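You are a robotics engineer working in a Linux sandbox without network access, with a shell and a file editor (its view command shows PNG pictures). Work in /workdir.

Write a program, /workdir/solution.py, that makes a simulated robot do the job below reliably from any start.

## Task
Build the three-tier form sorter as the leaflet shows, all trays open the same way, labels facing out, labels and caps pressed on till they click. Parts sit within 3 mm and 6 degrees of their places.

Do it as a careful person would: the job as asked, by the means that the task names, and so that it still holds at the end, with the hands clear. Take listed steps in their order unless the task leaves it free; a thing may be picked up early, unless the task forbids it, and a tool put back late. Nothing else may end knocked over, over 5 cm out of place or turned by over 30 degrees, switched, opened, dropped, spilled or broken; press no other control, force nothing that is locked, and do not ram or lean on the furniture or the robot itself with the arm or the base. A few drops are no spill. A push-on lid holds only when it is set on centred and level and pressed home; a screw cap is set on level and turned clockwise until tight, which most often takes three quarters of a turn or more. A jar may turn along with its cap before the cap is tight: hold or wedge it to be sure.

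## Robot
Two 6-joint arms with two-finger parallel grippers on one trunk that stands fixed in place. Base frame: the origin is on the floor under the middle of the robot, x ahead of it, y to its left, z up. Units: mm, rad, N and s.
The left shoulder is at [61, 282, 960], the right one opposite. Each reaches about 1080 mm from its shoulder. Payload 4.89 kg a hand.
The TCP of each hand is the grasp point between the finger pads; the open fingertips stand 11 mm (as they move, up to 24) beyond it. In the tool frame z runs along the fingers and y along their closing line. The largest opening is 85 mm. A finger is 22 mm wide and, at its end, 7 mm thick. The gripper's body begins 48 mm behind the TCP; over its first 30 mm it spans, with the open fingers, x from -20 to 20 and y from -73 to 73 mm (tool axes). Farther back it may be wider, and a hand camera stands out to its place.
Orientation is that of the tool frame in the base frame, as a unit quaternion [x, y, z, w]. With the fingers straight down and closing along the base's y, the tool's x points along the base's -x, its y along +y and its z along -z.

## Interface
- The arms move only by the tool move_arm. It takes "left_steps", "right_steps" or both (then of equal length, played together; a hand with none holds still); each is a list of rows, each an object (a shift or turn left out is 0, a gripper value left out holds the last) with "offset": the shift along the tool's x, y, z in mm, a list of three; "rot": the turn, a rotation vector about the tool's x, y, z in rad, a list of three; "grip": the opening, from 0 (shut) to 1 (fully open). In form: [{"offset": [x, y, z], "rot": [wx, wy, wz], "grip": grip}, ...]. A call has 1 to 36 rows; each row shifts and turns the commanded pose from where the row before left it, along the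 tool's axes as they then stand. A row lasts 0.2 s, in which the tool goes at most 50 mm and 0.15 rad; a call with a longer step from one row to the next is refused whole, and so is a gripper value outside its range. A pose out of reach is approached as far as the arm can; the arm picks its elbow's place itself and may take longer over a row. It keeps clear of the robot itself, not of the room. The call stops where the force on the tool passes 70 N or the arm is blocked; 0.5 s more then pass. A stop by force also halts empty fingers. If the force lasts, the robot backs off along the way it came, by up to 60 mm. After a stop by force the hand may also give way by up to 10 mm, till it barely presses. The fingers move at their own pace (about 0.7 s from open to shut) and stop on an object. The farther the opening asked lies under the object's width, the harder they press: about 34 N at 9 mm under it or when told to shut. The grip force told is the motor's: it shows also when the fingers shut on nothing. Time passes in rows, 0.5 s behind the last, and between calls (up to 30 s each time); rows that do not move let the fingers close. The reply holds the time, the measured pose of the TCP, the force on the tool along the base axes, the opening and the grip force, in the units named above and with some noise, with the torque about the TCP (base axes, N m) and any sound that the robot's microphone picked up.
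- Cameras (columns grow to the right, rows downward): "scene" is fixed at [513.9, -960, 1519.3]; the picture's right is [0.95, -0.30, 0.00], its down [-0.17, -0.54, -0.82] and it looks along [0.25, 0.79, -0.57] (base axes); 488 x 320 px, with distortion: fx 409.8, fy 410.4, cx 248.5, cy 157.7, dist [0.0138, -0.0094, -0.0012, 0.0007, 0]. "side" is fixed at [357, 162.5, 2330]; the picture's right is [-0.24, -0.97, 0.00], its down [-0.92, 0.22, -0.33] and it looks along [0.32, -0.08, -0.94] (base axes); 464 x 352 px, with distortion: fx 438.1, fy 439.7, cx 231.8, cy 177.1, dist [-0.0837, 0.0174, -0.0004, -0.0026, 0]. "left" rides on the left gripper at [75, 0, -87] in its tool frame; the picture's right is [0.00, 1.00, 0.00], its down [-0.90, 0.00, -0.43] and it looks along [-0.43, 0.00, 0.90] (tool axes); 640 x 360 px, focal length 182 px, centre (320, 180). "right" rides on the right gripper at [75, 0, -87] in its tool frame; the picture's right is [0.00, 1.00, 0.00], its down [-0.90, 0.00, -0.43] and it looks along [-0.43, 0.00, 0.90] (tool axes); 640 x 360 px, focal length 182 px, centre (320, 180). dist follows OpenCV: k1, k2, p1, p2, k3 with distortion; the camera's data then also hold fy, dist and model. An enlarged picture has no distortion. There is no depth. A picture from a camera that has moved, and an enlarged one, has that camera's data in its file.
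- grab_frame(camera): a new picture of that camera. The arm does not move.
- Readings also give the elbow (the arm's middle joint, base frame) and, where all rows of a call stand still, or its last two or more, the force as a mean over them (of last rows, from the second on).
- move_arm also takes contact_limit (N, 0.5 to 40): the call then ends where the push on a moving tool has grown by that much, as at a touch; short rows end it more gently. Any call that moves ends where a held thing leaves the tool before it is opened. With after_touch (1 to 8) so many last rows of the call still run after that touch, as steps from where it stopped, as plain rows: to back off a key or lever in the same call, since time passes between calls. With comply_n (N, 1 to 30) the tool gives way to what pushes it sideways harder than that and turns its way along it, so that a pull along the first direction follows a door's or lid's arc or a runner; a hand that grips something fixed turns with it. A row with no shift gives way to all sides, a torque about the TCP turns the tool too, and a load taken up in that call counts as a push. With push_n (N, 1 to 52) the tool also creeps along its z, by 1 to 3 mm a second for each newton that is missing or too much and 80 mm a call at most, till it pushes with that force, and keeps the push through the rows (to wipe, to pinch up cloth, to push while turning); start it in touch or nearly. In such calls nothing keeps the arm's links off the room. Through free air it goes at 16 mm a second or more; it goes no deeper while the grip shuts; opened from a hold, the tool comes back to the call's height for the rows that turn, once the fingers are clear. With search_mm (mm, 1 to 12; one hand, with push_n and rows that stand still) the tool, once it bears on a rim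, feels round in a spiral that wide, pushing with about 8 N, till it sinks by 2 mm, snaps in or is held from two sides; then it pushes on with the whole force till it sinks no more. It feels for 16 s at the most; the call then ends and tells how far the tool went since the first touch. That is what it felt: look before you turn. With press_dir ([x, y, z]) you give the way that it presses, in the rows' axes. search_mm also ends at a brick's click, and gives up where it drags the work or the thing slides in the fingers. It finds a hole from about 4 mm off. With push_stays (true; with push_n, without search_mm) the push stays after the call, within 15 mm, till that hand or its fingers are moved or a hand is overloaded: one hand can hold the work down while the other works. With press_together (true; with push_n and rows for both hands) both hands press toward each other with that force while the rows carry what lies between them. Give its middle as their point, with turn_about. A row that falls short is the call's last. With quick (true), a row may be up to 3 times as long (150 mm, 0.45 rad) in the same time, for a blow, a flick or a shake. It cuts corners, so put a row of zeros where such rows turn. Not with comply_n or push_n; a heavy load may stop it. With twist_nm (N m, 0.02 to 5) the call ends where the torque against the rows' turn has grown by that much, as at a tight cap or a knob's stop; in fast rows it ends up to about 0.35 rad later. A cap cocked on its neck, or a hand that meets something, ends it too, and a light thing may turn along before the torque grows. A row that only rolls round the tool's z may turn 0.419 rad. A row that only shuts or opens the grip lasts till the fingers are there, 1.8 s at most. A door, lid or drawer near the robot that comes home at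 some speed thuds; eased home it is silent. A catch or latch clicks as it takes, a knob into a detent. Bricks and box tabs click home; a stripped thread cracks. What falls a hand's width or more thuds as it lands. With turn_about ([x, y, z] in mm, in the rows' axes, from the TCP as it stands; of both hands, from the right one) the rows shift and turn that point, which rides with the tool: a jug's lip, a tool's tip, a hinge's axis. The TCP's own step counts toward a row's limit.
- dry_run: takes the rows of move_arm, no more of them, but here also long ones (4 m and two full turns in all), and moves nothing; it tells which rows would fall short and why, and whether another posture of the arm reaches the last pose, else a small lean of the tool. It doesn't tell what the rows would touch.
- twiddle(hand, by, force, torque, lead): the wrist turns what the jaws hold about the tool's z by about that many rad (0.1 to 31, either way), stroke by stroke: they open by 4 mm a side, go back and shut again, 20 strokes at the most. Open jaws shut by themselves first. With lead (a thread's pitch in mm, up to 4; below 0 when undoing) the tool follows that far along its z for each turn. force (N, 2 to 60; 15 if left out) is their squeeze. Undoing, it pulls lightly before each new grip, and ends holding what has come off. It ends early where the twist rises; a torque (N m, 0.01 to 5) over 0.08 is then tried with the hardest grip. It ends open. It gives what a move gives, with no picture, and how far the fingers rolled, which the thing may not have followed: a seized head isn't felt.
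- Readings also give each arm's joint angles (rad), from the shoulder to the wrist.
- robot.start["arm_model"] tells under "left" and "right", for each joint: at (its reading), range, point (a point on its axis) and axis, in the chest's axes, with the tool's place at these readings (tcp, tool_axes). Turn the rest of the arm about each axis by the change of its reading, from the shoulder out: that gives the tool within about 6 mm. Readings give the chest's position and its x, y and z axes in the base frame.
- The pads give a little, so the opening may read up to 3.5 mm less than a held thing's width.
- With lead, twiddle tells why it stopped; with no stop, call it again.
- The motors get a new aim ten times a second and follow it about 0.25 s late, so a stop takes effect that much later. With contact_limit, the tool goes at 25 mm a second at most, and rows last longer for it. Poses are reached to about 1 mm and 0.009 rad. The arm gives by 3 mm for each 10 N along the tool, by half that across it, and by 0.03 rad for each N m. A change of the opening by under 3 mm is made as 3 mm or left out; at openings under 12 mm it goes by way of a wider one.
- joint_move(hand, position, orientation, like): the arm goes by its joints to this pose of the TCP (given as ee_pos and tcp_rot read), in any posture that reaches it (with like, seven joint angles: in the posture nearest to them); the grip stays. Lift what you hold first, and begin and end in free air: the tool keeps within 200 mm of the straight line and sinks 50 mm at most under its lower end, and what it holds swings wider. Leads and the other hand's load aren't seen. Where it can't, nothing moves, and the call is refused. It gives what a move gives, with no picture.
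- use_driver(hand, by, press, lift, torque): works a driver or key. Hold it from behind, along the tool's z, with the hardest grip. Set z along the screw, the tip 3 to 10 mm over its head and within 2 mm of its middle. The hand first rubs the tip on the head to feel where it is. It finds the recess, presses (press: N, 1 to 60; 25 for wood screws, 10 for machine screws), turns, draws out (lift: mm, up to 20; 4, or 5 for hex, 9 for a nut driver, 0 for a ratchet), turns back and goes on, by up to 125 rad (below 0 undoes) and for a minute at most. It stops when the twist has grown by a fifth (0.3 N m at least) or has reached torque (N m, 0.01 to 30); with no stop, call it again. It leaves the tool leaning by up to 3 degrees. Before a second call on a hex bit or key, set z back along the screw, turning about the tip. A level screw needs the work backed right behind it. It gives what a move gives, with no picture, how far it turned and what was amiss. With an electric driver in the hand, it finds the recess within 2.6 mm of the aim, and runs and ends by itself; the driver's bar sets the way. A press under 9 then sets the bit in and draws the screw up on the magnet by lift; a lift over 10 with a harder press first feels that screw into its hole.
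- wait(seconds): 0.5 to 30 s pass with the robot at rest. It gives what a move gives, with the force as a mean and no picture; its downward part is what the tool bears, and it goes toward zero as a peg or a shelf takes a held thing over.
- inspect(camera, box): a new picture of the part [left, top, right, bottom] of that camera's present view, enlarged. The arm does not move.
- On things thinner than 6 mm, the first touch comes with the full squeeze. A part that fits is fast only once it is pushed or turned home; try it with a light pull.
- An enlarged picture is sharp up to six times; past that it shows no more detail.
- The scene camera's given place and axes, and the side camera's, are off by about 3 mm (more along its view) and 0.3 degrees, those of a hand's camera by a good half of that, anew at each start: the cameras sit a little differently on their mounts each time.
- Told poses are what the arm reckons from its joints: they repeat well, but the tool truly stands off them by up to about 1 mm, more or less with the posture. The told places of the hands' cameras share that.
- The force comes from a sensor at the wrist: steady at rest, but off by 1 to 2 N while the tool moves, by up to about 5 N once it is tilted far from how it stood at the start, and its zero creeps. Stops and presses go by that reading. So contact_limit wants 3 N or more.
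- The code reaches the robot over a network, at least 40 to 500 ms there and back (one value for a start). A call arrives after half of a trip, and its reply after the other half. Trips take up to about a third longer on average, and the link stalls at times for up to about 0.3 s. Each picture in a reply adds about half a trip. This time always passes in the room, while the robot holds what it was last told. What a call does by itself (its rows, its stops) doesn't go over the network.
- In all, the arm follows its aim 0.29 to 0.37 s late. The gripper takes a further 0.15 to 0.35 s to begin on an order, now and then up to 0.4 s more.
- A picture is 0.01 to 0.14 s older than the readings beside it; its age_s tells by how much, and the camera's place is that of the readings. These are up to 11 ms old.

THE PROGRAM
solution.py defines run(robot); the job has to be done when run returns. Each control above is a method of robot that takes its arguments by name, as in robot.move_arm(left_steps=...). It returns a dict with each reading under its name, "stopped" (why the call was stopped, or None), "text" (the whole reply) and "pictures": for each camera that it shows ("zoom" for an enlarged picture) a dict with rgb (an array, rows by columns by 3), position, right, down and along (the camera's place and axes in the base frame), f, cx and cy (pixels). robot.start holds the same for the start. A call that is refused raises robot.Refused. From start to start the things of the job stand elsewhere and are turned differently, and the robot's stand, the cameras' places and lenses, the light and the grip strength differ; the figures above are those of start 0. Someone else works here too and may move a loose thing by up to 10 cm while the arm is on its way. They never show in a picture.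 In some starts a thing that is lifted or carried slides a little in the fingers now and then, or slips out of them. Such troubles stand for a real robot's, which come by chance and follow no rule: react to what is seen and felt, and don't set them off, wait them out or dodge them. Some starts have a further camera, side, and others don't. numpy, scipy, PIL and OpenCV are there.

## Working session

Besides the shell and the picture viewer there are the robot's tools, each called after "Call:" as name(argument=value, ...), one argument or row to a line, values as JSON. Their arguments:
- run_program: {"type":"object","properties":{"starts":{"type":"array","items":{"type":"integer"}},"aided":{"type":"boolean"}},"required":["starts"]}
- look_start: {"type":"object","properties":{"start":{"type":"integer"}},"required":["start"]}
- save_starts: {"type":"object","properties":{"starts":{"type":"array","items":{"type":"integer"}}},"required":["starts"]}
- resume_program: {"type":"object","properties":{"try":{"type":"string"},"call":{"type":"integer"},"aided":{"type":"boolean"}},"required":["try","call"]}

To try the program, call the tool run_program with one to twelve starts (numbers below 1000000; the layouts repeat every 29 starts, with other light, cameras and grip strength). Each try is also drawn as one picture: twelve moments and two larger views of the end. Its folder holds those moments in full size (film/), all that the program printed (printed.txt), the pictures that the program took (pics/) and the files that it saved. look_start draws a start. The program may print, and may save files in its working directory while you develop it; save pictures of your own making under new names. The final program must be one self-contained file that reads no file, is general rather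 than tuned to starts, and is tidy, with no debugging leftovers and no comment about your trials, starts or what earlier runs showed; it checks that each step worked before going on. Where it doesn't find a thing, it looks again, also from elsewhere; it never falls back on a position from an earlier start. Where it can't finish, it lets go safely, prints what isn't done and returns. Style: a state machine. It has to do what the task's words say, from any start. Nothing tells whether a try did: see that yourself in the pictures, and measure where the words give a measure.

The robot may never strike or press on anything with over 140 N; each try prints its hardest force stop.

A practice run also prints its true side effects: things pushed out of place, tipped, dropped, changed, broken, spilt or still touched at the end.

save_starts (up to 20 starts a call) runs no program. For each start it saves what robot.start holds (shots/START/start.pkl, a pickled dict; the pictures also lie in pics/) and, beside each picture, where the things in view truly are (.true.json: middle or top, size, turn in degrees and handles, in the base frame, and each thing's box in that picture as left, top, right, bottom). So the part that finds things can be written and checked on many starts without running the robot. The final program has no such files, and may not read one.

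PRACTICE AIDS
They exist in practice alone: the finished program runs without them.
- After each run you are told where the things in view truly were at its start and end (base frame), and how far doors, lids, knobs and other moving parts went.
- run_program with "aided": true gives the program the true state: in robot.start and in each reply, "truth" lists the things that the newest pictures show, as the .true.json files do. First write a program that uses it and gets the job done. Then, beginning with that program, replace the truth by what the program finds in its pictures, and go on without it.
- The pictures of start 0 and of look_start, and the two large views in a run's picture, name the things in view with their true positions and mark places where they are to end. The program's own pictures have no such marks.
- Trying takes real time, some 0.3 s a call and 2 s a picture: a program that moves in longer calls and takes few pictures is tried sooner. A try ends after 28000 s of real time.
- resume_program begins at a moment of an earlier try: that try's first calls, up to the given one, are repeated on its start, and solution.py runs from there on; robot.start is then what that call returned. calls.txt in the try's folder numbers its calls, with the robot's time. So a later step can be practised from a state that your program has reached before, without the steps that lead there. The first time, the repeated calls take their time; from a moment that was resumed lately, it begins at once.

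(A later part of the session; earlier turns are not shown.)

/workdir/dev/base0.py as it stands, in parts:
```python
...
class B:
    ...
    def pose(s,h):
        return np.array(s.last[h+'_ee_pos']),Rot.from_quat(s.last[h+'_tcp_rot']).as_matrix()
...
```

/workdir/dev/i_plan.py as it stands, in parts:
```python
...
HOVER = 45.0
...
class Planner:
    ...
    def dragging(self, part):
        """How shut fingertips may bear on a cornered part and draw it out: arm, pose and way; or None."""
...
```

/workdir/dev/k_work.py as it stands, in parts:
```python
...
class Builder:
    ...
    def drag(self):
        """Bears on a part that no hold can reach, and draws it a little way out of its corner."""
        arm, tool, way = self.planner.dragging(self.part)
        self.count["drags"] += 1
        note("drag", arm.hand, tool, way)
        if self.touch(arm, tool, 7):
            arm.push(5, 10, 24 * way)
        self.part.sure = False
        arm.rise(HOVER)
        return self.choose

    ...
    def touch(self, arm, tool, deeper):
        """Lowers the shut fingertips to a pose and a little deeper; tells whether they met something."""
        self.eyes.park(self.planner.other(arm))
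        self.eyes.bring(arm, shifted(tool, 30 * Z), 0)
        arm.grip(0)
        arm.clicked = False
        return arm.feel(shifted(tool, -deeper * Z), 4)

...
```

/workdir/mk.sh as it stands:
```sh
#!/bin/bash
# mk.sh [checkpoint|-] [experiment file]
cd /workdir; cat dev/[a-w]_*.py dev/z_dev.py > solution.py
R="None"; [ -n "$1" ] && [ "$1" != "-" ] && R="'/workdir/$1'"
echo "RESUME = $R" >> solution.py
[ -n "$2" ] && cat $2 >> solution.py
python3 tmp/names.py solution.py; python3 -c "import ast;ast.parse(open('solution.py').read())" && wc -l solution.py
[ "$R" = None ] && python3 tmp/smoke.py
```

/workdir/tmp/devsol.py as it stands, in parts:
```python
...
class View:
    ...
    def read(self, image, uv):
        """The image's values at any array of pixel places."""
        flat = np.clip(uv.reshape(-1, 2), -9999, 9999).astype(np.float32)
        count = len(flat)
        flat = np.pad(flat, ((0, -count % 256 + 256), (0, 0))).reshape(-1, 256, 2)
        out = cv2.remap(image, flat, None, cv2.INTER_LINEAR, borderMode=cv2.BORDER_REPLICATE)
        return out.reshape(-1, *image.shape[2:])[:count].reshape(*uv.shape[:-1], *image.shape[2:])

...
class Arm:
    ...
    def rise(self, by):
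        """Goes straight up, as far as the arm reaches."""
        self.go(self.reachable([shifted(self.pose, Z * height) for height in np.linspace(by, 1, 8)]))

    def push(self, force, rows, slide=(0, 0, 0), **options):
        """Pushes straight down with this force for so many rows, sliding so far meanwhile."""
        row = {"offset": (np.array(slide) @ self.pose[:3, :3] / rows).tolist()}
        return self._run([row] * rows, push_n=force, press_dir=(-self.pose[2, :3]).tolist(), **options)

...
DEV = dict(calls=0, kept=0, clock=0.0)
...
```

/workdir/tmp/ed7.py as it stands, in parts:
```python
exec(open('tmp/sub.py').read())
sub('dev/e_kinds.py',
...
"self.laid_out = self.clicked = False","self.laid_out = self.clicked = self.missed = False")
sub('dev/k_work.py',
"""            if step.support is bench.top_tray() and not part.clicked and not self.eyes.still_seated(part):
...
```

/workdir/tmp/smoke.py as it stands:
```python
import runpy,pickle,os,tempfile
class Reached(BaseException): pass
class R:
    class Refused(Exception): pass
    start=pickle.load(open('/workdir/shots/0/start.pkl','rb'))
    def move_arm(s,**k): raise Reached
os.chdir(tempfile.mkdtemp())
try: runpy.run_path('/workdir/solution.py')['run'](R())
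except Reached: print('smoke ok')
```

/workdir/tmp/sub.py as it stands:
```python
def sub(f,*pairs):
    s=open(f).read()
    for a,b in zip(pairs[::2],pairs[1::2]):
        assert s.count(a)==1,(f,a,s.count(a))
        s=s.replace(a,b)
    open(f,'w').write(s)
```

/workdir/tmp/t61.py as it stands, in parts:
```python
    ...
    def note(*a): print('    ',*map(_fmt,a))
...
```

View /workdir/tmp/a.png

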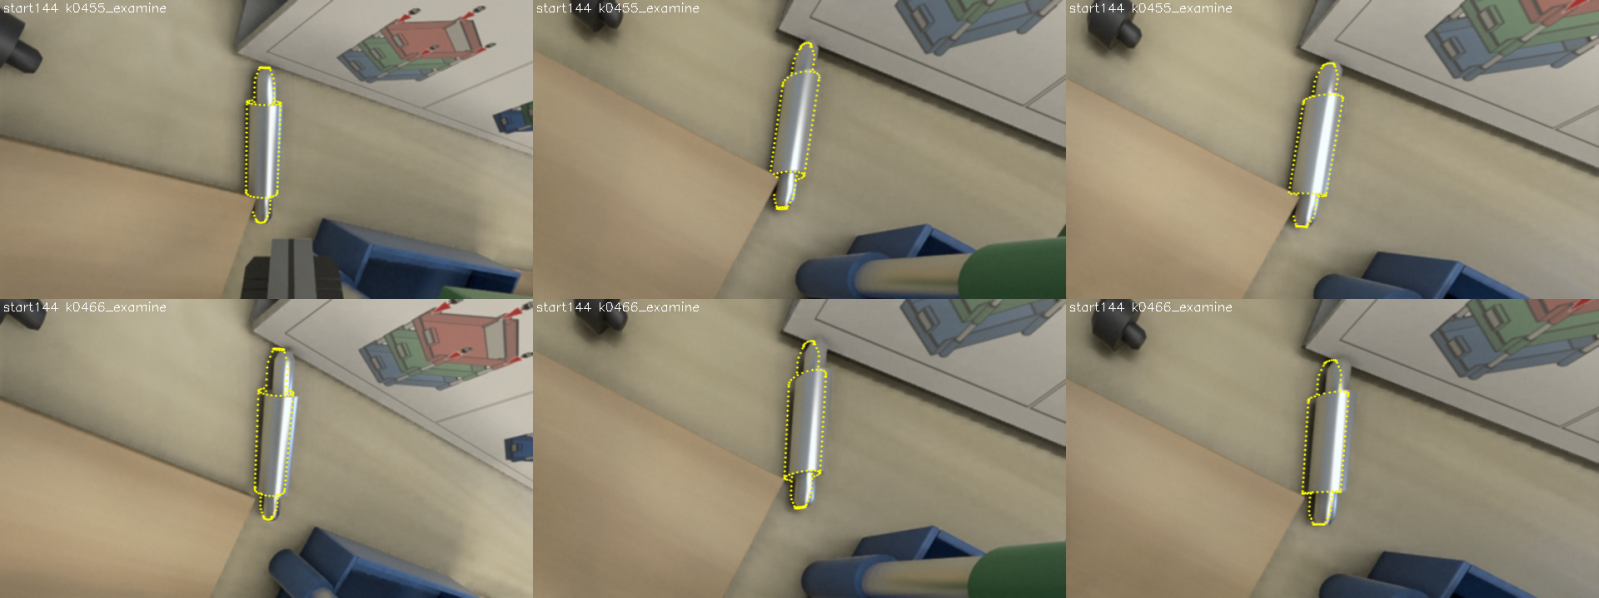

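```bash
cd /workdir && cat > dev/e12.py <<'E'
def experiment(b, state):
    for part in b.bench.parts: part.__dict__.setdefault('missed', False)
    arm, tool, way = b.planner.dragging(b.part)
    note('drag', tool, way)
    if b.touch(arm, tool, 7):
        p0 = arm.pose
        try:
            s = arm.push(5, 10, 24 * way, contact_limit=14)
            note('pushed', s, arm.pose[:3, 3] - p0[:3, 3], arm.force, DEV['last']['text'][:600])
        except b.setbacks as e:
            note('refused', e)
    arm.rise(HOVER)
    raise SystemExit
E
./mk.sh runs/039_start144/c0455.pkl dev/e12.py
```

```text
2844 solution.py
```

Call:
resume_program(
  try="039_start144",
  call=455,
)

```text
start 144: the program ran to its end; ended at 1385 s after 5 calls; force stops 0; side effects: none; picture: runs/041_start144/film.png
truly, at the start (base frame, mm): blue form tray middle [883.0, 47.0, 758.0], turned -86.0 degrees; riser middle [721.0, 422.0, 784.0], turned -86.0 degrees; riser middle [770.0, -338.0, 784.0], turned -85.0 degrees; riser middle [767.0, 425.0, 784.0], turned -86.0 degrees; riser middle [951.0, 438.0, 784.0], turned -86.0 degrees; green form tray middle [846.0, 280.0, 766.0], turned -86.0 degrees; riser middle [816.0, -334.0, 784.0], turned -85.0 degrees; riser middle [813.0, 428.0, 784.0], turned -86.0 degrees; riser middle [1000.0, -319.0, 784.0], turned -85.0 degrees; riser middle [862.0, -331.0, 784.0], turned -85.0 degrees; red form tray middle [873.0, -179.0, 766.0], turned -85.0 degrees; divider middle [889.0, -379.0, 768.0], turned 5.0 degrees; blue label clip middle [922.0, 486.0, 758.0], turned 4.0 degrees; green label clip middle [834.0, 524.0, 750.0], turned -174.0 degrees; red label clip middle [752.0, 512.0, 752.0], turned 115.0 degrees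; corner cap middle [1066.0, 398.0, 749.0], turned 15.0 degrees
truly, at the end (base frame, mm): blue form tray middle [884.0, 46.0, 758.0], turned -86.0 degrees; riser middle [967.0, 142.0, 872.0], turned 54.0 degrees; riser middle [770.0, -338.0, 784.0], turned -85.0 degrees; riser middle [1017.0, 191.0, 747.0], turned -61.0 degrees; riser middle [967.0, 143.0, 796.0], turned 174.0 degrees; green form tray middle [884.0, 45.0, 834.0], turned -86.0 degrees; riser middle [801.0, -52.0, 796.0], turned -106.0 degrees; riser middle [788.0, 130.0, 796.0], turned -126.0 degrees; riser middle [980.0, -39.0, 796.0], turned -84.0 degrees; riser middle [980.0, -40.0, 872.0], turned -146.0 degrees; red form tray middle [873.0, -179.0, 766.0], turned -85.0 degrees; divider middle [889.0, -379.0, 768.0], turned 5.0 degrees; blue label clip middle [770.0, 38.0, 766.0], turned -86.0 degrees; green label clip middle [769.0, 37.0, 842.0], turned -86.0 degrees; red label clip middle [752.0, 513.0, 752.0], turned 115.0 degrees; corner cap middle [1066.0, 398.0, 749.0], turned 15.0 degrees
```

```bash
cd /workdir && cat runs/041_start144/log.txt | cut -c1-900
```

```text
 455 drag <1012.3 197.7 778.1 x[0.87 0.5  0.  ] z[ 0.24 -0.42 -0.88]> [-0.4 0.9 0.0]
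 459 pushed None [-8.6 21.4 -13.8] [0.5 -1.1 0.5] clock: 1383.0
left_ee_pos: [1003.6, 218.9, 764.3]
left_tcp_rot: [0.936, 0.252, 0.064, 0.239]
left_wrist_force: [0.5, -1.1, 0.5]
left_ft_torque: [-0.15, -0.18, -0.05]
left_gripper_width: 0.0
left_grasp_force: 31.2
left_joint angles: [-0.038, 1.307, 0.0, 0.572, 2.131, 1.133, -2.597]
left_elbow: [470.1, 428.7, 1071.0]
right_ee_pos: [350.3, -329.9, 1100.1]
right_tcp_rot: [-0.683, 0.73, -0.004, -0.003]
right_wrist_force: [-0.9, -0.5, 0.5]
right_ft_torque: [0.07, -0.13, 0.0]
right_gripper_width: 29.6
right_grasp_force: 0.0
right_joint angles: [-0.148, -0.539, 0.0, 2.066, 1.529, 1.58, -1.653]
right_e
```

```bash
cd /workdir && python3 - <<'E'
exec(open('tmp/sub.py').read())
sub('dev/k_work.py',"arm.push(5, 10, 24 * way)","arm.push(5, 10, 24 * way, contact_limit=14)")
E
./mk.sh -
```

```text
UNDEFINED run experiment
2831 solution.py
smoke ok
```

Call:
run_program(
  starts=[123,124,125,126,127,128,129,130,173,170,167,175],
)

```text
start 123: the program ran to its end; ended at 1160 s after 620 calls; force stops 0; side effects: none; picture: runs/042_start123/film.png
truly, at the start (base frame, mm): blue form tray middle [843.0, -8.0, 758.0], turned -88.0 degrees; riser middle [718.0, 381.0, 784.0], turned -91.0 degrees; riser middle [744.0, -414.0, 784.0], turned -86.0 degrees; riser middle [764.0, 380.0, 784.0], turned -91.0 degrees; riser middle [948.0, 378.0, 784.0], turned -91.0 degrees; green form tray middle [831.0, 229.0, 766.0], turned -91.0 degrees; riser middle [790.0, -411.0, 784.0], turned -86.0 degrees; riser middle [810.0, 380.0, 784.0], turned -91.0 degrees; riser middle [974.0, -400.0, 784.0], turned -86.0 degrees; riser middle [836.0, -408.0, 784.0], turned -86.0 degrees; red form tray middle [850.0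, -257.0, 766.0], turned -86.0 degrees; divider middle [862.0, -457.0, 768.0], turned 4.0 degrees; blue label clip middle [1084.0, 366.0, 746.0], turned 25.0 degrees; green label clip middle [865.0, 461.0, 751.0], turned 177.0 degrees; red label clip middle [707.0, 426.0, 754.0], turned 25.0 degrees; corner cap middle [1013.0, 347.0, 749.0], turned 38.0 degrees
truly, at the end (base frame, mm): blue form tray middle [843.0, -8.0, 758.0], turned -88.0 degrees; riser middle [751.0, 79.0, 872.0], turned -48.0 degrees; riser middle [757.0, -103.0, 796.0], turned -28.0 degrees; riser middle [750.0, 79.0, 796.0], turned 112.0 degrees; riser middle [930.0, 86.0, 796.0], turned 152.0 degrees; green form tray middle [844.0, -8.0, 834.0], turned -88.0 degrees; riser middle [758.0, -103.0, 872.0], turned 12.0 degrees; riser middle [930.0, 86.0, 872.0], turned 72.0 degrees; riser middle [937.0, -96.0, 796.0], turned -87.0 degrees; riser middle [938.0, -95.0, 872.0], turned 152.0 degrees; red form tray middle [844.0, -9.0, 910.0], turned -88.0 degrees; divider middle [914.0, -6.0, 916.0], turned 93.0 degrees; blue label clip middle [729.0, -13.0, 766.0], turned -88.0 degrees; green label clip middle [729.0, -13.0, 842.0], turned -88.0 degrees; red label clip middle [729.0, -14.0, 918.0], turned -88.0 degrees; corner cap middle [930.0, 86.0, 931.0], turned 112.0 degrees
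Done: blue label
Done: rear left riser on the blue tray
Done: rear right riser on the blue tray
Done: front left riser on the blue tray
Done: front right riser on the blue tray
Done: green tray
Done: green label
Done: rear left riser on the green tray
Done: rear right riser on the green tray
Done: front left riser on the green tray
Done: front right riser on the green tray
Done: red tray
Done: divider
Done: red label
Done: rear left cap on the red tray
Done: rear right cap on the red tray
Done: front left cap on the red tray
Done: front right cap on the red tray
The sorter is built.

start 124: the program ran to its end; ended at 1214 s after 626 calls; force stops 0; side effects: none; picture: runs/042_start124/film.png
truly, at the start (base frame, mm): blue form tray middle [808.0, -33.0, 758.0], turned -96.0 degrees; riser middle [671.0, 361.0, 784.0], turned -93.0 degrees; riser middle [668.0, -449.0, 784.0], turned -83.0 degrees; riser middle [716.0, 359.0, 784.0], turned -93.0 degrees; riser middle [900.0, 349.0, 784.0], turned -93.0 degrees; green form tray middle [777.0, 205.0, 766.0], turned -93.0 degrees; riser middle [713.0, -444.0, 784.0], turned -83.0 degrees; riser middle [762.0, 356.0, 784.0], turned -93.0 degrees; riser middle [896.0, -422.0, 784.0], turned -83.0 degrees; riser middle [759.0, -438.0, 784.0], turned -83.0 degrees; red form tray middle [764.0, -287.0, 766.0], turned -83.0 degrees; divider middle [788.0, -485.0, 768.0], turned 7.0 degrees; blue label clip middle [1038.0, 262.0, 746.0], turned 97.0 degrees; green label clip middle [674.0, 430.0, 754.0], turned 1.0 degrees; red label clip middle [788.0, 405.0, 758.0], turned -3.0 degrees; corner cap middle [956.0, 232.0, 749.0], turned 94.0 degrees
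truly, at the end (base frame, mm): blue form tray middle [809.0, -34.0, 758.0], turned -96.0 degrees; riser middle [730.0, 66.0, 872.0], turned 144.0 degrees; riser middle [711.0, -115.0, 872.0], turned 25.0 degrees; riser middle [729.0, 66.0, 796.0], turned 103.0 degrees; riser middle [908.0, 47.0, 796.0], turned 165.0 degrees; green form tray middle [809.0, -34.0, 834.0], turned -96.0 degrees; riser middle [711.0, -115.0, 796.0], turned 64.0 degrees; riser middle [909.0, 47.0, 872.0], turned 45.0 degrees; riser middle [890.0, -133.0, 796.0], turned -117.0 degrees; riser middle [890.0, -134.0, 872.0], turned -136.0 degrees; red form tray middle [810.0, -34.0, 910.0], turned -96.0 degrees; divider middle [880.0, -40.0, 916.0], turned -96.0 degrees; blue label clip middle [695.0, -22.0, 766.0], turned -96.0 degrees; green label clip middle [695.0, -22.0, 842.0], turned -96.0 degrees; red label clip middle [696.0, -22.0, 918.0], turned -96.0 degrees; corner cap middle [711.0, -115.0, 931.0], turned -162.0 degrees
Setback: the blue label does not go in
Setback: the blue label does not go in
Done: blue label
Done: rear left riser on the blue tray
Done: rear right riser on the blue tray
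Done: front left riser on the blue tray
Done: front right riser on the blue tray
Done: green tray
Done: green label
Done: rear left riser on the green tray
Done: rear right riser on the green tray
Done: front left riser on the green tray
Done: front right riser on the green tray
Done: red tray
Done: divider
Done: red label
Done: rear left cap on the red tray
Done: rear right cap on the red tray
Done: front left cap on the red tray
Done: front right cap on the red tray
The sorter is built.

start 125: the program ran to its end; ended at 944 s after 336 calls; force stops 0; side effects: none; picture: runs/042_start125/film.png
truly, at the start (base frame, mm): blue form tray middle [831.0, -102.0, 758.0], turned -86.0 degrees; riser middle [715.0, 300.0, 784.0], turned -94.0 degrees; riser middle [650.0, -493.0, 784.0], turned -90.0 degrees; riser middle [761.0, 296.0, 784.0], turned -94.0 degrees; riser middle [945.0, 283.0, 784.0], turned -94.0 degrees; green form tray middle [819.0, 142.0, 766.0], turned -94.0 degrees; riser middle [696.0, -493.0, 784.0], turned -90.0 degrees; riser middle [807.0, 293.0, 784.0], turned -94.0 degrees; riser middle [880.0, -494.0, 784.0], turned -90.0 degrees; riser middle [742.0, -493.0, 784.0], turned -90.0 degrees; red form tray middle [765.0, -343.0, 766.0], turned -90.0 degrees; divider middle [764.0, -543.0, 768.0], turned 0.0 degrees; blue label clip middle [1058.0, 214.0, 746.0], turned -98.0 degrees; green label clip middle [766.0, 360.0, 754.0], turned 39.0 degrees; red label clip middle [686.0, 383.0, 746.0], turned 38.0 degrees; corner cap middle [893.0, 257.0, 757.0], turned -167.0 degrees
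truly, at the end (base frame, mm): blue form tray middle [831.0, -102.0, 758.0], turned -86.0 degrees; riser middle [715.0, 300.0, 784.0], turned -94.0 degrees; riser middle [650.0, -493.0, 784.0], turned -90.0 degrees; riser middle [761.0, 296.0, 784.0], turned -94.0 degrees; riser middle [945.0, 283.0, 784.0], turned -94.0 degrees; green form tray middle [819.0, 142.0, 766.0], turned -94.0 degrees; riser middle [696.0, -493.0, 784.0], turned -90.0 degrees; riser middle [807.0, 293.0, 784.0], turned -94.0 degrees; riser middle [880.0, -494.0, 784.0], turned -90.0 degrees; riser middle [742.0, -493.0, 784.0], turned -90.0 degrees; red form tray middle [765.0, -343.0, 766.0], turned -90.0 degrees; divider middle [764.0, -543.0, 768.0], turned 0.0 degrees; blue label clip middle [1140.0, 268.0, 746.0], turned -114.0 degrees; green label clip middle [766.0, 360.0, 754.0], turned 39.0 degrees; red label clip middle [686.0, 383.0, 746.0], turned 38.0 degrees; corner cap middle [893.0, 257.0, 757.0], turned -167.0 degrees
Setback: the blue label is not where it was
Setback: the blue label was not gripped as meant
Setback: no way is found to take the blue label
Setback: no way is found to take the blue label
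Setback: no way is found to take the blue label
Setback: no way is found to take the blue label
Setback: no way is found to take the blue label
Setback: no way is found to take the blue label
Setback: no way is found to take the blue label
Setback: no way is found to take the blue label
Setback: no way is found to take the blue label
Setback: no way is found to take the blue label
Setback: no way is found to take the blue label
Not done: blue label, rear left riser on the blue tray, rear right riser on the blue tray, front left riser on the blue tray, front right riser on the blue tray, green tray, green label, rear left riser on the green tray, rear right riser on the green tray, front left riser on the green tray, front right riser on the green tray, red tray, divider, red label, rear left cap on the red tray, rear right cap on the red tray, front left cap on the red tray, front right cap on the red tray

start 126: the program ran to its end; ended at 1018 s after 521 calls; force stops 0; side effects: none; picture: runs/042_start126/film.png
truly, at the start (base frame, mm): blue form tray middle [832.0, -6.0, 758.0], turned -89.0 degrees; riser middle [723.0, 408.0, 784.0], turned -94.0 degrees; riser middle [701.0, -383.0, 784.0], turned -92.0 degrees; riser middle [769.0, 406.0, 784.0], turned -94.0 degrees; riser middle [952.0, 394.0, 784.0], turned -94.0 degrees; green form tray middle [827.0, 251.0, 766.0], turned -94.0 degrees; riser middle [747.0, -385.0, 784.0], turned -92.0 degrees; riser middle [814.0, 403.0, 784.0], turned -94.0 degrees; riser middle [931.0, -393.0, 784.0], turned -92.0 degrees; riser middle [793.0, -387.0, 784.0], turned -92.0 degrees; red form tray middle [822.0, -238.0, 766.0], turned -92.0 degrees; divider middle [814.0, -438.0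, 768.0], turned -2.0 degrees; blue label clip middle [1077.0, 300.0, 746.0], turned -107.0 degrees; green label clip middle [772.0, 466.0, 754.0], turned -34.0 degrees; red label clip middle [879.0, 464.0, 754.0], turned 80.0 degrees; corner cap middle [995.0, 410.0, 749.0], turned -150.0 degrees
truly, at the end (base frame, mm): blue form tray middle [833.0, -7.0, 758.0], turned -89.0 degrees; riser middle [742.0, 82.0, 796.0], turned 115.0 degrees; riser middle [745.0, -100.0, 872.0], turned 33.0 degrees; riser middle [743.0, 82.0, 872.0], turned 153.0 degrees; riser middle [923.0, 85.0, 796.0], turned 151.0 degrees; green form tray middle [834.0, -8.0, 834.0], turned -89.0 degrees; riser middle [745.0, -100.0, 796.0], turned 71.0 degrees; riser middle [923.0, 84.0, 872.0], turned 71.0 degrees; riser middle [925.0, -97.0, 796.0], turned -69.0 degrees; riser middle [926.0, -97.0, 872.0], turned 132.0 degrees; red form tray middle [834.0, -7.0, 910.0], turned -89.0 degrees; divider middle [904.0, -7.0, 916.0], turned 91.0 degrees; blue label clip middle [719.0, -9.0, 766.0], turned -89.0 degrees; green label clip middle [719.0, -9.0, 842.0], turned -89.0 degrees; red label clip middle [719.0, -9.0, 918.0], turned -89.0 degrees; corner cap middle [743.0, 83.0, 931.0], turned 91.0 degrees
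Done: blue label
Done: rear left riser on the blue tray
Done: rear right riser on the blue tray
Done: front left riser on the blue tray
Done: front right riser on the blue tray
Done: green tray
Done: green label
Done: rear left riser on the green tray
Done: rear right riser on the green tray
Done: front left riser on the green tray
Done: front right riser on the green tray
Done: red tray
Done: divider
Done: red label
Done: rear left cap on the red tray
Done: rear right cap on the red tray
Done: front left cap on the red tray
Done: front right cap on the red tray
The sorter is built.

start 127: the program ran to its end; ended at 885 s after 519 calls; force stops 0; side effects: none; picture: runs/042_start127/film.png
truly, at the start (base frame, mm): blue form tray middle [807.0, 130.0, 758.0], turned -86.0 degrees; riser middle [640.0, 518.0, 784.0], turned -90.0 degrees; riser middle [690.0, -263.0, 784.0], turned -85.0 degrees; riser middle [686.0, 518.0, 784.0], turned -90.0 degrees; riser middle [870.0, 519.0, 784.0], turned -90.0 degrees; green form tray middle [756.0, 368.0, 766.0], turned -90.0 degrees; riser middle [735.0, -260.0, 784.0], turned -85.0 degrees; riser middle [732.0, 518.0, 784.0], turned -90.0 degrees; riser middle [919.0, -244.0, 784.0], turned -85.0 degrees; riser middle [781.0, -256.0, 784.0], turned -85.0 degrees; red form tray middle [791.0, -104.0, 766.0], turned -85.0 degrees; divider middle [808.0, -304.0, 768.0], turned 5.0 degrees; blue label clip middle [869.0, 570.0, 754.0], turned -153.0 degrees; green label clip middle [808.0, 599.0, 753.0], turned 86.0 degrees; red label clip middle [755.0, 568.0, 758.0], turned 0.0 degrees; corner cap middle [968.0, 471.0, 749.0], turned 34.0 degrees
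truly, at the end (base frame, mm): blue form tray middle [808.0, 131.0, 758.0], turned -86.0 degrees; riser middle [714.0, 216.0, 872.0], turned 173.0 degrees; riser middle [726.0, 34.0, 872.0], turned -107.0 degrees; riser middle [893.0, 228.0, 872.0], turned -107.0 degrees; riser middle [893.0, 228.0, 796.0], turned -66.0 degrees; green form tray middle [809.0, 131.0, 834.0], turned -86.0 degrees; riser middle [725.0, 34.0, 796.0], turned -147.0 degrees; riser middle [713.0, 215.0, 796.0], turned -126.0 degrees; riser middle [905.0, 46.0, 796.0], turned -83.0 degrees; riser middle [905.0, 46.0, 872.0], turned -167.0 degrees; red form tray middle [809.0, 131.0, 910.0], turned -86.0 degrees; divider middle [880.0, 136.0, 916.0], turned 94.0 degrees; blue label clip middle [694.0, 123.0, 766.0], turned -86.0 degrees; green label clip middle [695.0, 123.0, 842.0], turned -86.0 degrees; red label clip middle [695.0, 123.0, 918.0], turned -86.0 degrees; corner cap middle [714.0, 216.0, 931.0], turned 30.0 degrees
Done: blue label
Done: rear left riser on the blue tray
Done: rear right riser on the blue tray
Done: front left riser on the blue tray
Done: front right riser on the blue tray
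Done: green tray
Done: green label
Done: rear left riser on the green tray
Done: rear right riser on the green tray
Done: front left riser on the green tray
Done: front right riser on the green tray
Done: red tray
Done: divider
Done: red label
Setback: the left arm fell short: stopped in row 5 (left hand): the held thing left the tool; the commanded pose is now the measured one
The cap has slipped out of the left hand
Done: rear left cap on the red tray
Done: rear right cap on the red tray
Done: front left cap on the red tray
Done: front right cap on the red tray
The sorter is built.

start 128: the program ran to its end; ended at 1130 s after 561 calls; force stops 0; side effects: none; picture: runs/042_start128/film.png
truly, at the start (base frame, mm): blue form tray middle [858.0, 0.0, 758.0], turned -94.0 degrees; riser middle [739.0, 398.0, 784.0], turned -95.0 degrees; riser middle [687.0, -374.0, 784.0], turned -91.0 degrees; riser middle [785.0, 394.0, 784.0], turned -95.0 degrees; riser middle [968.0, 377.0, 784.0], turned -95.0 degrees; green form tray middle [840.0, 238.0, 766.0], turned -95.0 degrees; riser middle [733.0, -375.0, 784.0], turned -91.0 degrees; riser middle [830.0, 389.0, 784.0], turned -95.0 degrees; riser middle [917.0, -379.0, 784.0], turned -91.0 degrees; riser middle [779.0, -376.0, 784.0], turned -91.0 degrees; red form tray middle [805.0, -226.0, 766.0], turned -91.0 degrees; divider middle [801.0, -426.0, 768.0], turned -1.0 degrees; blue label clip middle [947.0, 429.0, 758.0], turned -5.0 degrees; green label clip middle [729.0, 454.0, 754.0], turned -42.0 degrees; red label clip middle [858.0, 437.0, 758.0], turned -5.0 degrees; corner cap middle [876.0, 385.0, 767.0], turned 175.0 degrees
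truly, at the end (base frame, mm): blue form tray middle [858.0, 0.0, 758.0], turned -94.0 degrees; riser middle [776.0, 96.0, 872.0], turned -174.0 degrees; riser middle [764.0, -85.0, 872.0], turned 6.0 degrees; riser middle [775.0, 96.0, 796.0], turned 106.0 degrees; riser middle [954.0, 85.0, 796.0], turned 166.0 degrees; green form tray middle [859.0, 0.0, 834.0], turned -94.0 degrees; riser middle [943.0, -97.0, 872.0], turned 126.0 degrees; riser middle [955.0, 84.0, 872.0], turned -134.0 degrees; riser middle [942.0, -97.0, 796.0], turned -73.0 degrees; riser middle [763.0, -85.0, 796.0], turned -34.0 degrees; red form tray middle [859.0, 0.0, 910.0], turned -94.0 degrees; divider middle [930.0, -4.0, 916.0], turned 86.0 degrees; blue label clip middle [744.0, 7.0, 766.0], turned -94.0 degrees; green label clip middle [744.0, 7.0, 842.0], turned -94.0 degrees; red label clip middle [745.0, 7.0, 918.0], turned -94.0 degrees; corner cap middle [955.0, 85.0, 931.0], turned 77.0 degrees
Done: blue label
Done: rear left riser on the blue tray
Done: rear right riser on the blue tray
Done: front left riser on the blue tray
Done: front right riser on the blue tray
Done: green tray
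Done: green label
Done: rear left riser on the green tray
Done: rear right riser on the green tray
Done: front left riser on the green tray
Done: front right riser on the green tray
Done: red tray
Done: divider
Done: red label
Done: rear left cap on the red tray
Done: rear right cap on the red tray
Done: front left cap on the red tray
Done: front right cap on the red tray
The sorter is built.

start 129: the program ran to its end; ended at 1077 s after 563 calls; force stops 0; side effects: none; picture: runs/042_start129/film.png
truly, at the start (base frame, mm): blue form tray middle [803.0, 27.0, 758.0], turned -93.0 degrees; riser middle [661.0, 406.0, 784.0], turned -87.0 degrees; riser middle [702.0, -363.0, 784.0], turned -89.0 degrees; riser middle [707.0, 408.0, 784.0], turned -87.0 degrees; riser middle [891.0, 416.0, 784.0], turned -87.0 degrees; green form tray middle [782.0, 261.0, 766.0], turned -87.0 degrees; riser middle [748.0, -362.0, 784.0], turned -89.0 degrees; riser middle [753.0, 410.0, 784.0], turned -87.0 degrees; riser middle [932.0, -357.0, 784.0], turned -89.0 degrees; riser middle [794.0, -361.0, 784.0], turned -89.0 degrees; red form tray middle [813.0, -210.0, 766.0], turned -89.0 degrees; divider middle [818.0, -410.0, 768.0], turned 1.0 degrees; blue label clip middle [1008.0, 450.0, 746.0], turned -56.0 degrees; green label clip middle [855.0, 487.0, 754.0], turned 121.0 degrees; red label clip middle [707.0, 494.0, 751.0], turned -158.0 degrees; corner cap middle [793.0, 382.0, 757.0], turned -78.0 degrees
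truly, at the end (base frame, mm): blue form tray middle [805.0, 28.0, 758.0], turned -93.0 degrees; riser middle [722.0, 124.0, 872.0], turned 147.0 degrees; riser middle [711.0, -58.0, 796.0], turned -34.0 degrees; riser middle [721.0, 124.0, 796.0], turned 126.0 degrees; riser middle [900.0, 113.0, 796.0], turned -53.0 degrees; green form tray middle [806.0, 28.0, 834.0], turned -93.0 degrees; riser middle [712.0, -58.0, 872.0], turned -13.0 degrees; riser middle [901.0, 113.0, 872.0], turned 47.0 degrees; riser middle [890.0, -68.0, 796.0], turned -73.0 degrees; riser middle [891.0, -68.0, 872.0], turned 146.0 degrees; red form tray middle [806.0, 27.0, 910.0], turned -93.0 degrees; divider middle [876.0, 23.0, 916.0], turned 87.0 degrees; blue label clip middle [691.0, 34.0, 766.0], turned -93.0 degrees; green label clip middle [691.0, 34.0, 842.0], turned -93.0 degrees; red label clip middle [692.0, 34.0, 918.0], turned -94.0 degrees; corner cap middle [901.0, 113.0, 931.0], turned 105.0 degrees
Done: blue label
Done: rear left riser on the blue tray
Done: rear right riser on the blue tray
Done: front left riser on the blue tray
Done: front right riser on the blue tray
Done: green tray
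Done: green label
Done: rear left riser on the green tray
Done: rear right riser on the green tray
Done: front left riser on the green tray
Done: front right riser on the green tray
Done: red tray
Done: divider
Done: red label
Done: rear left cap on the red tray
Done: rear right cap on the red tray
Done: front left cap on the red tray
Done: front right cap on the red tray
The sorter is built.

start 130: the program ran to its end; ended at 1980 s after 811 calls; force stops 0; side effects: none; picture: runs/042_start130/film.png
truly, at the start (base frame, mm): blue form tray middle [818.0, 1.0, 758.0], turned -89.0 degrees; riser middle [673.0, 383.0, 784.0], turned -90.0 degrees; riser middle [681.0, -376.0, 784.0], turned -93.0 degrees; riser middle [719.0, 382.0, 784.0], turned -90.0 degrees; riser middle [903.0, 382.0, 784.0], turned -90.0 degrees; green form tray middle [788.0, 232.0, 766.0], turned -90.0 degrees; riser middle [727.0, -378.0, 784.0], turned -93.0 degrees; riser middle [765.0, 382.0, 784.0], turned -90.0 degrees; riser middle [911.0, -387.0, 784.0], turned -93.0 degrees; riser middle [773.0, -380.0, 784.0], turned -93.0 degrees; red form tray middle [803.0, -232.0, 766.0], turned -93.0 degrees; divider middle [793.0, -431.0, 768.0], turned -3.0 degrees; blue label clip middle [1068.0, 283.0, 746.0], turned -140.0 degrees; green label clip middle [637.0, 462.0, 751.0], turned 115.0 degrees; red label clip middle [732.0, 437.0, 754.0], turned 24.0 degrees; corner cap middle [956.0, 226.0, 749.0], turned -49.0 degrees
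truly, at the end (base frame, mm): blue form tray middle [812.0, -2.0, 758.0], turned -86.0 degrees; riser middle [895.0, 96.0, 872.0], turned 34.0 degrees; riser middle [716.0, 81.0, 872.0], turned -65.0 degrees; riser middle [716.0, 82.0, 796.0], turned -141.0 degrees; riser middle [910.0, -86.0, 796.0], turned -177.0 degrees; green form tray middle [813.0, -2.0, 834.0], turned -85.0 degrees; riser middle [730.0, -100.0, 796.0], turned -26.0 degrees; riser middle [895.0, 96.0, 796.0], turned 34.0 degrees; riser middle [910.0, -86.0, 872.0], turned -85.0 degrees; riser middle [731.0, -100.0, 872.0], turned -26.0 degrees; red form tray middle [813.0, -2.0, 910.0], turned -85.0 degrees; divider middle [882.0, 4.0, 916.0], turned 95.0 degrees; blue label clip middle [698.0, -11.0, 766.0], turned -86.0 degrees; green label clip middle [698.0, -12.0, 842.0], turned -85.0 degrees; red label clip middle [698.0, -12.0, 918.0], turned -86.0 degrees; corner cap middle [731.0, -100.0, 931.0], turned 156.0 degrees
Done: blue label
Setback: the left arm fell short: stopped in row 33 (left hand): the held thing left the tool; the commanded pose is now the measured one
The riser has slipped out of the left hand
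Done: rear left riser on the blue tray
Setback: the riser is not where it was
Done: rear right riser on the blue tray
Done: front left riser on the blue tray
Done: front right riser on the blue tray
Done: green tray
Done: green label
Done: rear left riser on the green tray
Done: rear right riser on the green tray
Done: front left riser on the green tray
Done: front right riser on the green tray
Done: red tray
Done: divider
Done: red label
Done: rear left cap on the red tray
Done: rear right cap on the red tray
Done: front left cap on the red tray
Setback: the right arm fell short: stopped in row 6 (right hand): the held thing left the tool; the commanded pose is now the measured one
The cap has slipped out of the right hand
Done: front right cap on the red tray
The sorter is built.

start 173: the program ran to its end; ended at 1511 s after 731 calls; force stops 0; side effects: none; picture: runs/042_start173/film.png
truly, at the start (base frame, mm): blue form tray middle [883.0, 47.0, 758.0], turned -86.0 degrees; riser middle [721.0, 422.0, 784.0], turned -86.0 degrees; riser middle [770.0, -338.0, 784.0], turned -85.0 degrees; riser middle [767.0, 425.0, 784.0], turned -86.0 degrees; riser middle [951.0, 438.0, 784.0], turned -86.0 degrees; green form tray middle [846.0, 280.0, 766.0], turned -86.0 degrees; riser middle [816.0, -334.0, 784.0], turned -85.0 degrees; riser middle [813.0, 428.0, 784.0], turned -86.0 degrees; riser middle [1000.0, -319.0, 784.0], turned -85.0 degrees; riser middle [862.0, -331.0, 784.0], turned -85.0 degrees; red form tray middle [873.0, -179.0, 766.0], turned -85.0 degrees; divider middle [889.0, -379.0, 768.0], turned 5.0 degrees; blue label clip middle [922.0, 486.0, 758.0], turned 4.0 degrees; green label clip middle [834.0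, 524.0, 750.0], turned -174.0 degrees; red label clip middle [752.0, 512.0, 752.0], turned 115.0 degrees; corner cap middle [1066.0, 398.0, 749.0], turned 15.0 degrees
truly, at the end (base frame, mm): blue form tray middle [884.0, 47.0, 758.0], turned -86.0 degrees; riser middle [788.0, 131.0, 872.0], turned 174.0 degrees; riser middle [801.0, -50.0, 872.0], turned -46.0 degrees; riser middle [788.0, 131.0, 796.0], turned -144.0 degrees; riser middle [967.0, 144.0, 796.0], turned 175.0 degrees; green form tray middle [884.0, 47.0, 834.0], turned -86.0 degrees; riser middle [801.0, -51.0, 796.0], turned -27.0 degrees; riser middle [967.0, 144.0, 872.0], turned 75.0 degrees; riser middle [980.0, -37.0, 796.0], turned -86.0 degrees; riser middle [980.0, -38.0, 872.0], turned -146.0 degrees; red form tray middle [884.0, 47.0, 910.0], turned -86.0 degrees; divider middle [954.0, 50.0, 916.0], turned -86.0 degrees; blue label clip middle [769.0, 39.0, 766.0], turned -86.0 degrees; green label clip middle [769.0, 39.0, 842.0], turned -86.0 degrees; red label clip middle [770.0, 39.0, 918.0], turned -86.0 degrees; corner cap middle [968.0, 144.0, 931.0], turned -112.0 degrees
Done: blue label
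Done: rear left riser on the blue tray
Done: rear right riser on the blue tray
Done: front left riser on the blue tray
Done: front right riser on the blue tray
Done: green tray
Done: green label
Done: rear left riser on the green tray
Done: rear right riser on the green tray
Done: front left riser on the green tray
Done: front right riser on the green tray
Done: red tray
Done: divider
Done: red label
Done: rear left cap on the red tray
Done: rear right cap on the red tray
Done: front left cap on the red tray
Done: front right cap on the red tray
The sorter is built.

start 170: the program ran to its end; ended at 1383 s after 621 calls; force stops 0; side effects: none; picture: runs/042_start170/film.png
truly, at the start (base frame, mm): blue form tray middle [844.0, 93.0, 758.0], turned -86.0 degrees; riser middle [680.0, 455.0, 784.0], turned -79.0 degrees; riser middle [727.0, -290.0, 784.0], turned -91.0 degrees; riser middle [726.0, 464.0, 784.0], turned -79.0 degrees; riser middle [907.0, 497.0, 784.0], turned -79.0 degrees; green form tray middle [821.0, 329.0, 766.0], turned -79.0 degrees; riser middle [773.0, -290.0, 784.0], turned -91.0 degrees; riser middle [771.0, 472.0, 784.0], turned -79.0 degrees; riser middle [957.0, -293.0, 784.0], turned -91.0 degrees; riser middle [819.0, -291.0, 784.0], turned -91.0 degrees; red form tray middle [844.0, -141.0, 766.0], turned -91.0 degrees; divider middle [842.0, -341.0, 768.0], turned -1.0 degrees; blue label clip middle [1039.0, 374.0, 746.0], turned -142.0 degrees; green label clip middle [696.0, 509.0, 758.0], turned 11.0 degrees; red label clip middle [894.0, 559.0, 754.0], turned -156.0 degrees; corner cap middle [954.0, 469.0, 749.0], turned -14.0 degrees
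truly, at the end (base frame, mm): blue form tray middle [844.0, 93.0, 758.0], turned -86.0 degrees; riser middle [748.0, 178.0, 872.0], turned 154.0 degrees; riser middle [761.0, -4.0, 872.0], turned 14.0 degrees; riser middle [927.0, 190.0, 872.0], turned 34.0 degrees; riser middle [928.0, 190.0, 796.0], turned 154.0 degrees; green form tray middle [844.0, 93.0, 834.0], turned -86.0 degrees; riser middle [761.0, -4.0, 796.0], turned -26.0 degrees; riser middle [748.0, 178.0, 796.0], turned -146.0 degrees; riser middle [940.0, 9.0, 796.0], turned -66.0 degrees; riser middle [940.0, 9.0, 872.0], turned -147.0 degrees; red form tray middle [844.0, 93.0, 910.0], turned -86.0 degrees; divider middle [914.0, 97.0, 916.0], turned -86.0 degrees; blue label clip middle [730.0, 85.0, 766.0], turned -86.0 degrees; green label clip middle [730.0, 85.0, 842.0], turned -86.0 degrees; red label clip middle [730.0, 85.0, 918.0], turned -86.0 degrees; corner cap middle [761.0, -4.0, 931.0], turned -58.0 degrees
Done: blue label
Done: rear left riser on the blue tray
Done: rear right riser on the blue tray
Done: front left riser on the blue tray
Done: front right riser on the blue tray
Done: green tray
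Done: green label
Done: rear left riser on the green tray
Done: rear right riser on the green tray
Done: front left riser on the green tray
Done: front right riser on the green tray
Done: red tray
Setback: the left arm finds no free way
Setback: the left arm finds no free way
Setback: the left arm finds no free way
Setback: the left arm finds no free way
Setback: the left arm finds no free way
Setback: the left arm finds no free way
Done: divider
Done: red label
Done: rear left cap on the red tray
Done: rear right cap on the red tray
Done: front left cap on the red tray
Done: front right cap on the red tray
The sorter is built.

start 167: the program ran to its end; ended at 1369 s after 699 calls; force stops 0; side effects: none; picture: runs/042_start167/film.png
truly, at the start (base frame, mm): blue form tray middle [881.0, 123.0, 758.0], turned -83.0 degrees; riser middle [691.0, 503.0, 784.0], turned -86.0 degrees; riser middle [764.0, -266.0, 784.0], turned -84.0 degrees; riser middle [737.0, 506.0, 784.0], turned -86.0 degrees; riser middle [921.0, 519.0, 784.0], turned -86.0 degrees; green form tray middle [817.0, 362.0, 766.0], turned -86.0 degrees; riser middle [809.0, -262.0, 784.0], turned -84.0 degrees; riser middle [783.0, 510.0, 784.0], turned -86.0 degrees; riser middle [992.0, -242.0, 784.0], turned -84.0 degrees; riser middle [855.0, -257.0, 784.0], turned -84.0 degrees; red form tray middle [862.0, -105.0, 766.0], turned -84.0 degrees; divider middle [883.0, -304.0, 768.0], turned 6.0 degrees; blue label clip middle [1043.0, 513.0, 746.0], turned -69.0 degrees; green label clip middle [885.0, 580.0, 754.0], turned -35.0 degrees; red label clip middle [933.0, 600.0, 753.0], turned -96.0 degrees; corner cap middle [875.0, 490.0, 757.0], turned -84.0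 degrees
truly, at the end (base frame, mm): blue form tray middle [880.0, 123.0, 758.0], turned -83.0 degrees; riser middle [781.0, 203.0, 872.0], turned 156.0 degrees; riser middle [802.0, 23.0, 872.0], turned -123.0 degrees; riser middle [960.0, 224.0, 872.0], turned 77.0 degrees; riser middle [959.0, 224.0, 796.0], turned 158.0 degrees; green form tray middle [880.0, 123.0, 834.0], turned -83.0 degrees; riser middle [802.0, 23.0, 796.0], turned -3.0 degrees; riser middle [780.0, 203.0, 796.0], turned 117.0 degrees; riser middle [980.0, 44.0, 796.0], turned -4.0 degrees; riser middle [981.0, 43.0, 872.0], turned 15.0 degrees; red form tray middle [880.0, 123.0, 910.0], turned -83.0 degrees; divider middle [950.0, 130.0, 916.0], turned -83.0 degrees; blue label clip middle [766.0, 110.0, 766.0], turned -83.0 degrees; green label clip middle [766.0, 110.0, 842.0], turned -83.0 degrees; red label clip middle [766.0, 110.0, 918.0], turned -84.0 degrees; corner cap middle [960.0, 224.0, 931.0], turned 138.0 degrees
Done: blue label
Done: rear left riser on the blue tray
Done: rear right riser on the blue tray
Done: front left riser on the blue tray
Done: front right riser on the blue tray
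Done: green tray
Done: green label
Done: rear left riser on the green tray
Done: rear right riser on the green tray
Done: front left riser on the green tray
Done: front right riser on the green tray
Undone: rear left riser on the green tray
Done: rear left riser on the green tray
Undone: rear right riser on the green tray
Done: rear right riser on the green tray
Done: red tray
Done: divider
Done: red label
Done: rear left cap on the red tray
Done: rear right cap on the red tray
Setback: the cap is not where it was
Done: front left cap on the red tray
Done: front right cap on the red tray
The sorter is built.

start 175: the program ran to its end; ended at 1027 s after 566 calls; force stops 0; side effects: none; picture: runs/042_start175/film.png
truly, at the start (base frame, mm): blue form tray middle [872.0, 144.0, 758.0], turned -81.0 degrees; riser middle [671.0, 504.0, 784.0], turned -83.0 degrees; riser middle [769.0, -254.0, 784.0], turned -83.0 degrees; riser middle [717.0, 510.0, 784.0], turned -83.0 degrees; riser middle [899.0, 534.0, 784.0], turned -83.0 degrees; green form tray middle [804.0, 370.0, 766.0], turned -83.0 degrees; riser middle [814.0, -249.0, 784.0], turned -83.0 degrees; riser middle [762.0, 516.0, 784.0], turned -83.0 degrees; riser middle [997.0, -228.0, 784.0], turned -83.0 degrees; riser middle [860.0, -244.0, 784.0], turned -83.0 degrees; red form tray middle [866.0, -92.0, 766.0], turned -83.0 degrees; divider middle [889.0, -291.0, 768.0], turned 7.0 degrees; blue label clip middle [996.0, 506.0, 746.0], turned -6.0 degrees; green label clip middle [727.0, 556.0, 754.0], turned -150.0 degrees; red label clip middle [782.0, 593.0, 754.0], turned -104.0 degrees; corner cap middle [808.0, 522.0, 767.0], turned -173.0 degrees
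truly, at the end (base frame, mm): blue form tray middle [872.0, 144.0, 758.0], turned -81.0 degrees; riser middle [770.0, 220.0, 872.0], turned 159.0 degrees; riser middle [799.0, 39.0, 796.0], turned 79.0 degrees; riser middle [947.0, 249.0, 872.0], turned 40.0 degrees; riser middle [947.0, 249.0, 796.0], turned 160.0 degrees; green form tray middle [873.0, 144.0, 834.0], turned -81.0 degrees; riser middle [799.0, 40.0, 872.0], turned 39.0 degrees; riser middle [769.0, 219.0, 796.0], turned 119.0 degrees; riser middle [976.0, 69.0, 796.0], turned -2.0 degrees; riser middle [976.0, 70.0, 872.0], turned -141.0 degrees; red form tray middle [873.0, 145.0, 910.0], turned -81.0 degrees; divider middle [942.0, 157.0, 916.0], turned -81.0 degrees; blue label clip middle [759.0, 125.0, 766.0], turned -81.0 degrees; green label clip middle [760.0, 126.0, 842.0], turned -81.0 degrees; red label clip middle [760.0, 126.0, 918.0], turned -81.0 degrees; corner cap middle [947.0, 249.0, 931.0], turned 150.0 degrees
Done: blue label
Done: rear left riser on the blue tray
Done: rear right riser on the blue tray
Done: front left riser on the blue tray
Done: front right riser on the blue tray
Done: green tray
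Done: green label
Done: rear left riser on the green tray
Done: rear right riser on the green tray
Done: front left riser on the green tray
Done: front right riser on the green tray
Done: red tray
Done: divider
Done: red label
Done: rear left cap on the red tray
Done: rear right cap on the red tray
Done: front left cap on the red tray
Done: front right cap on the red tray
The sorter is built.
```

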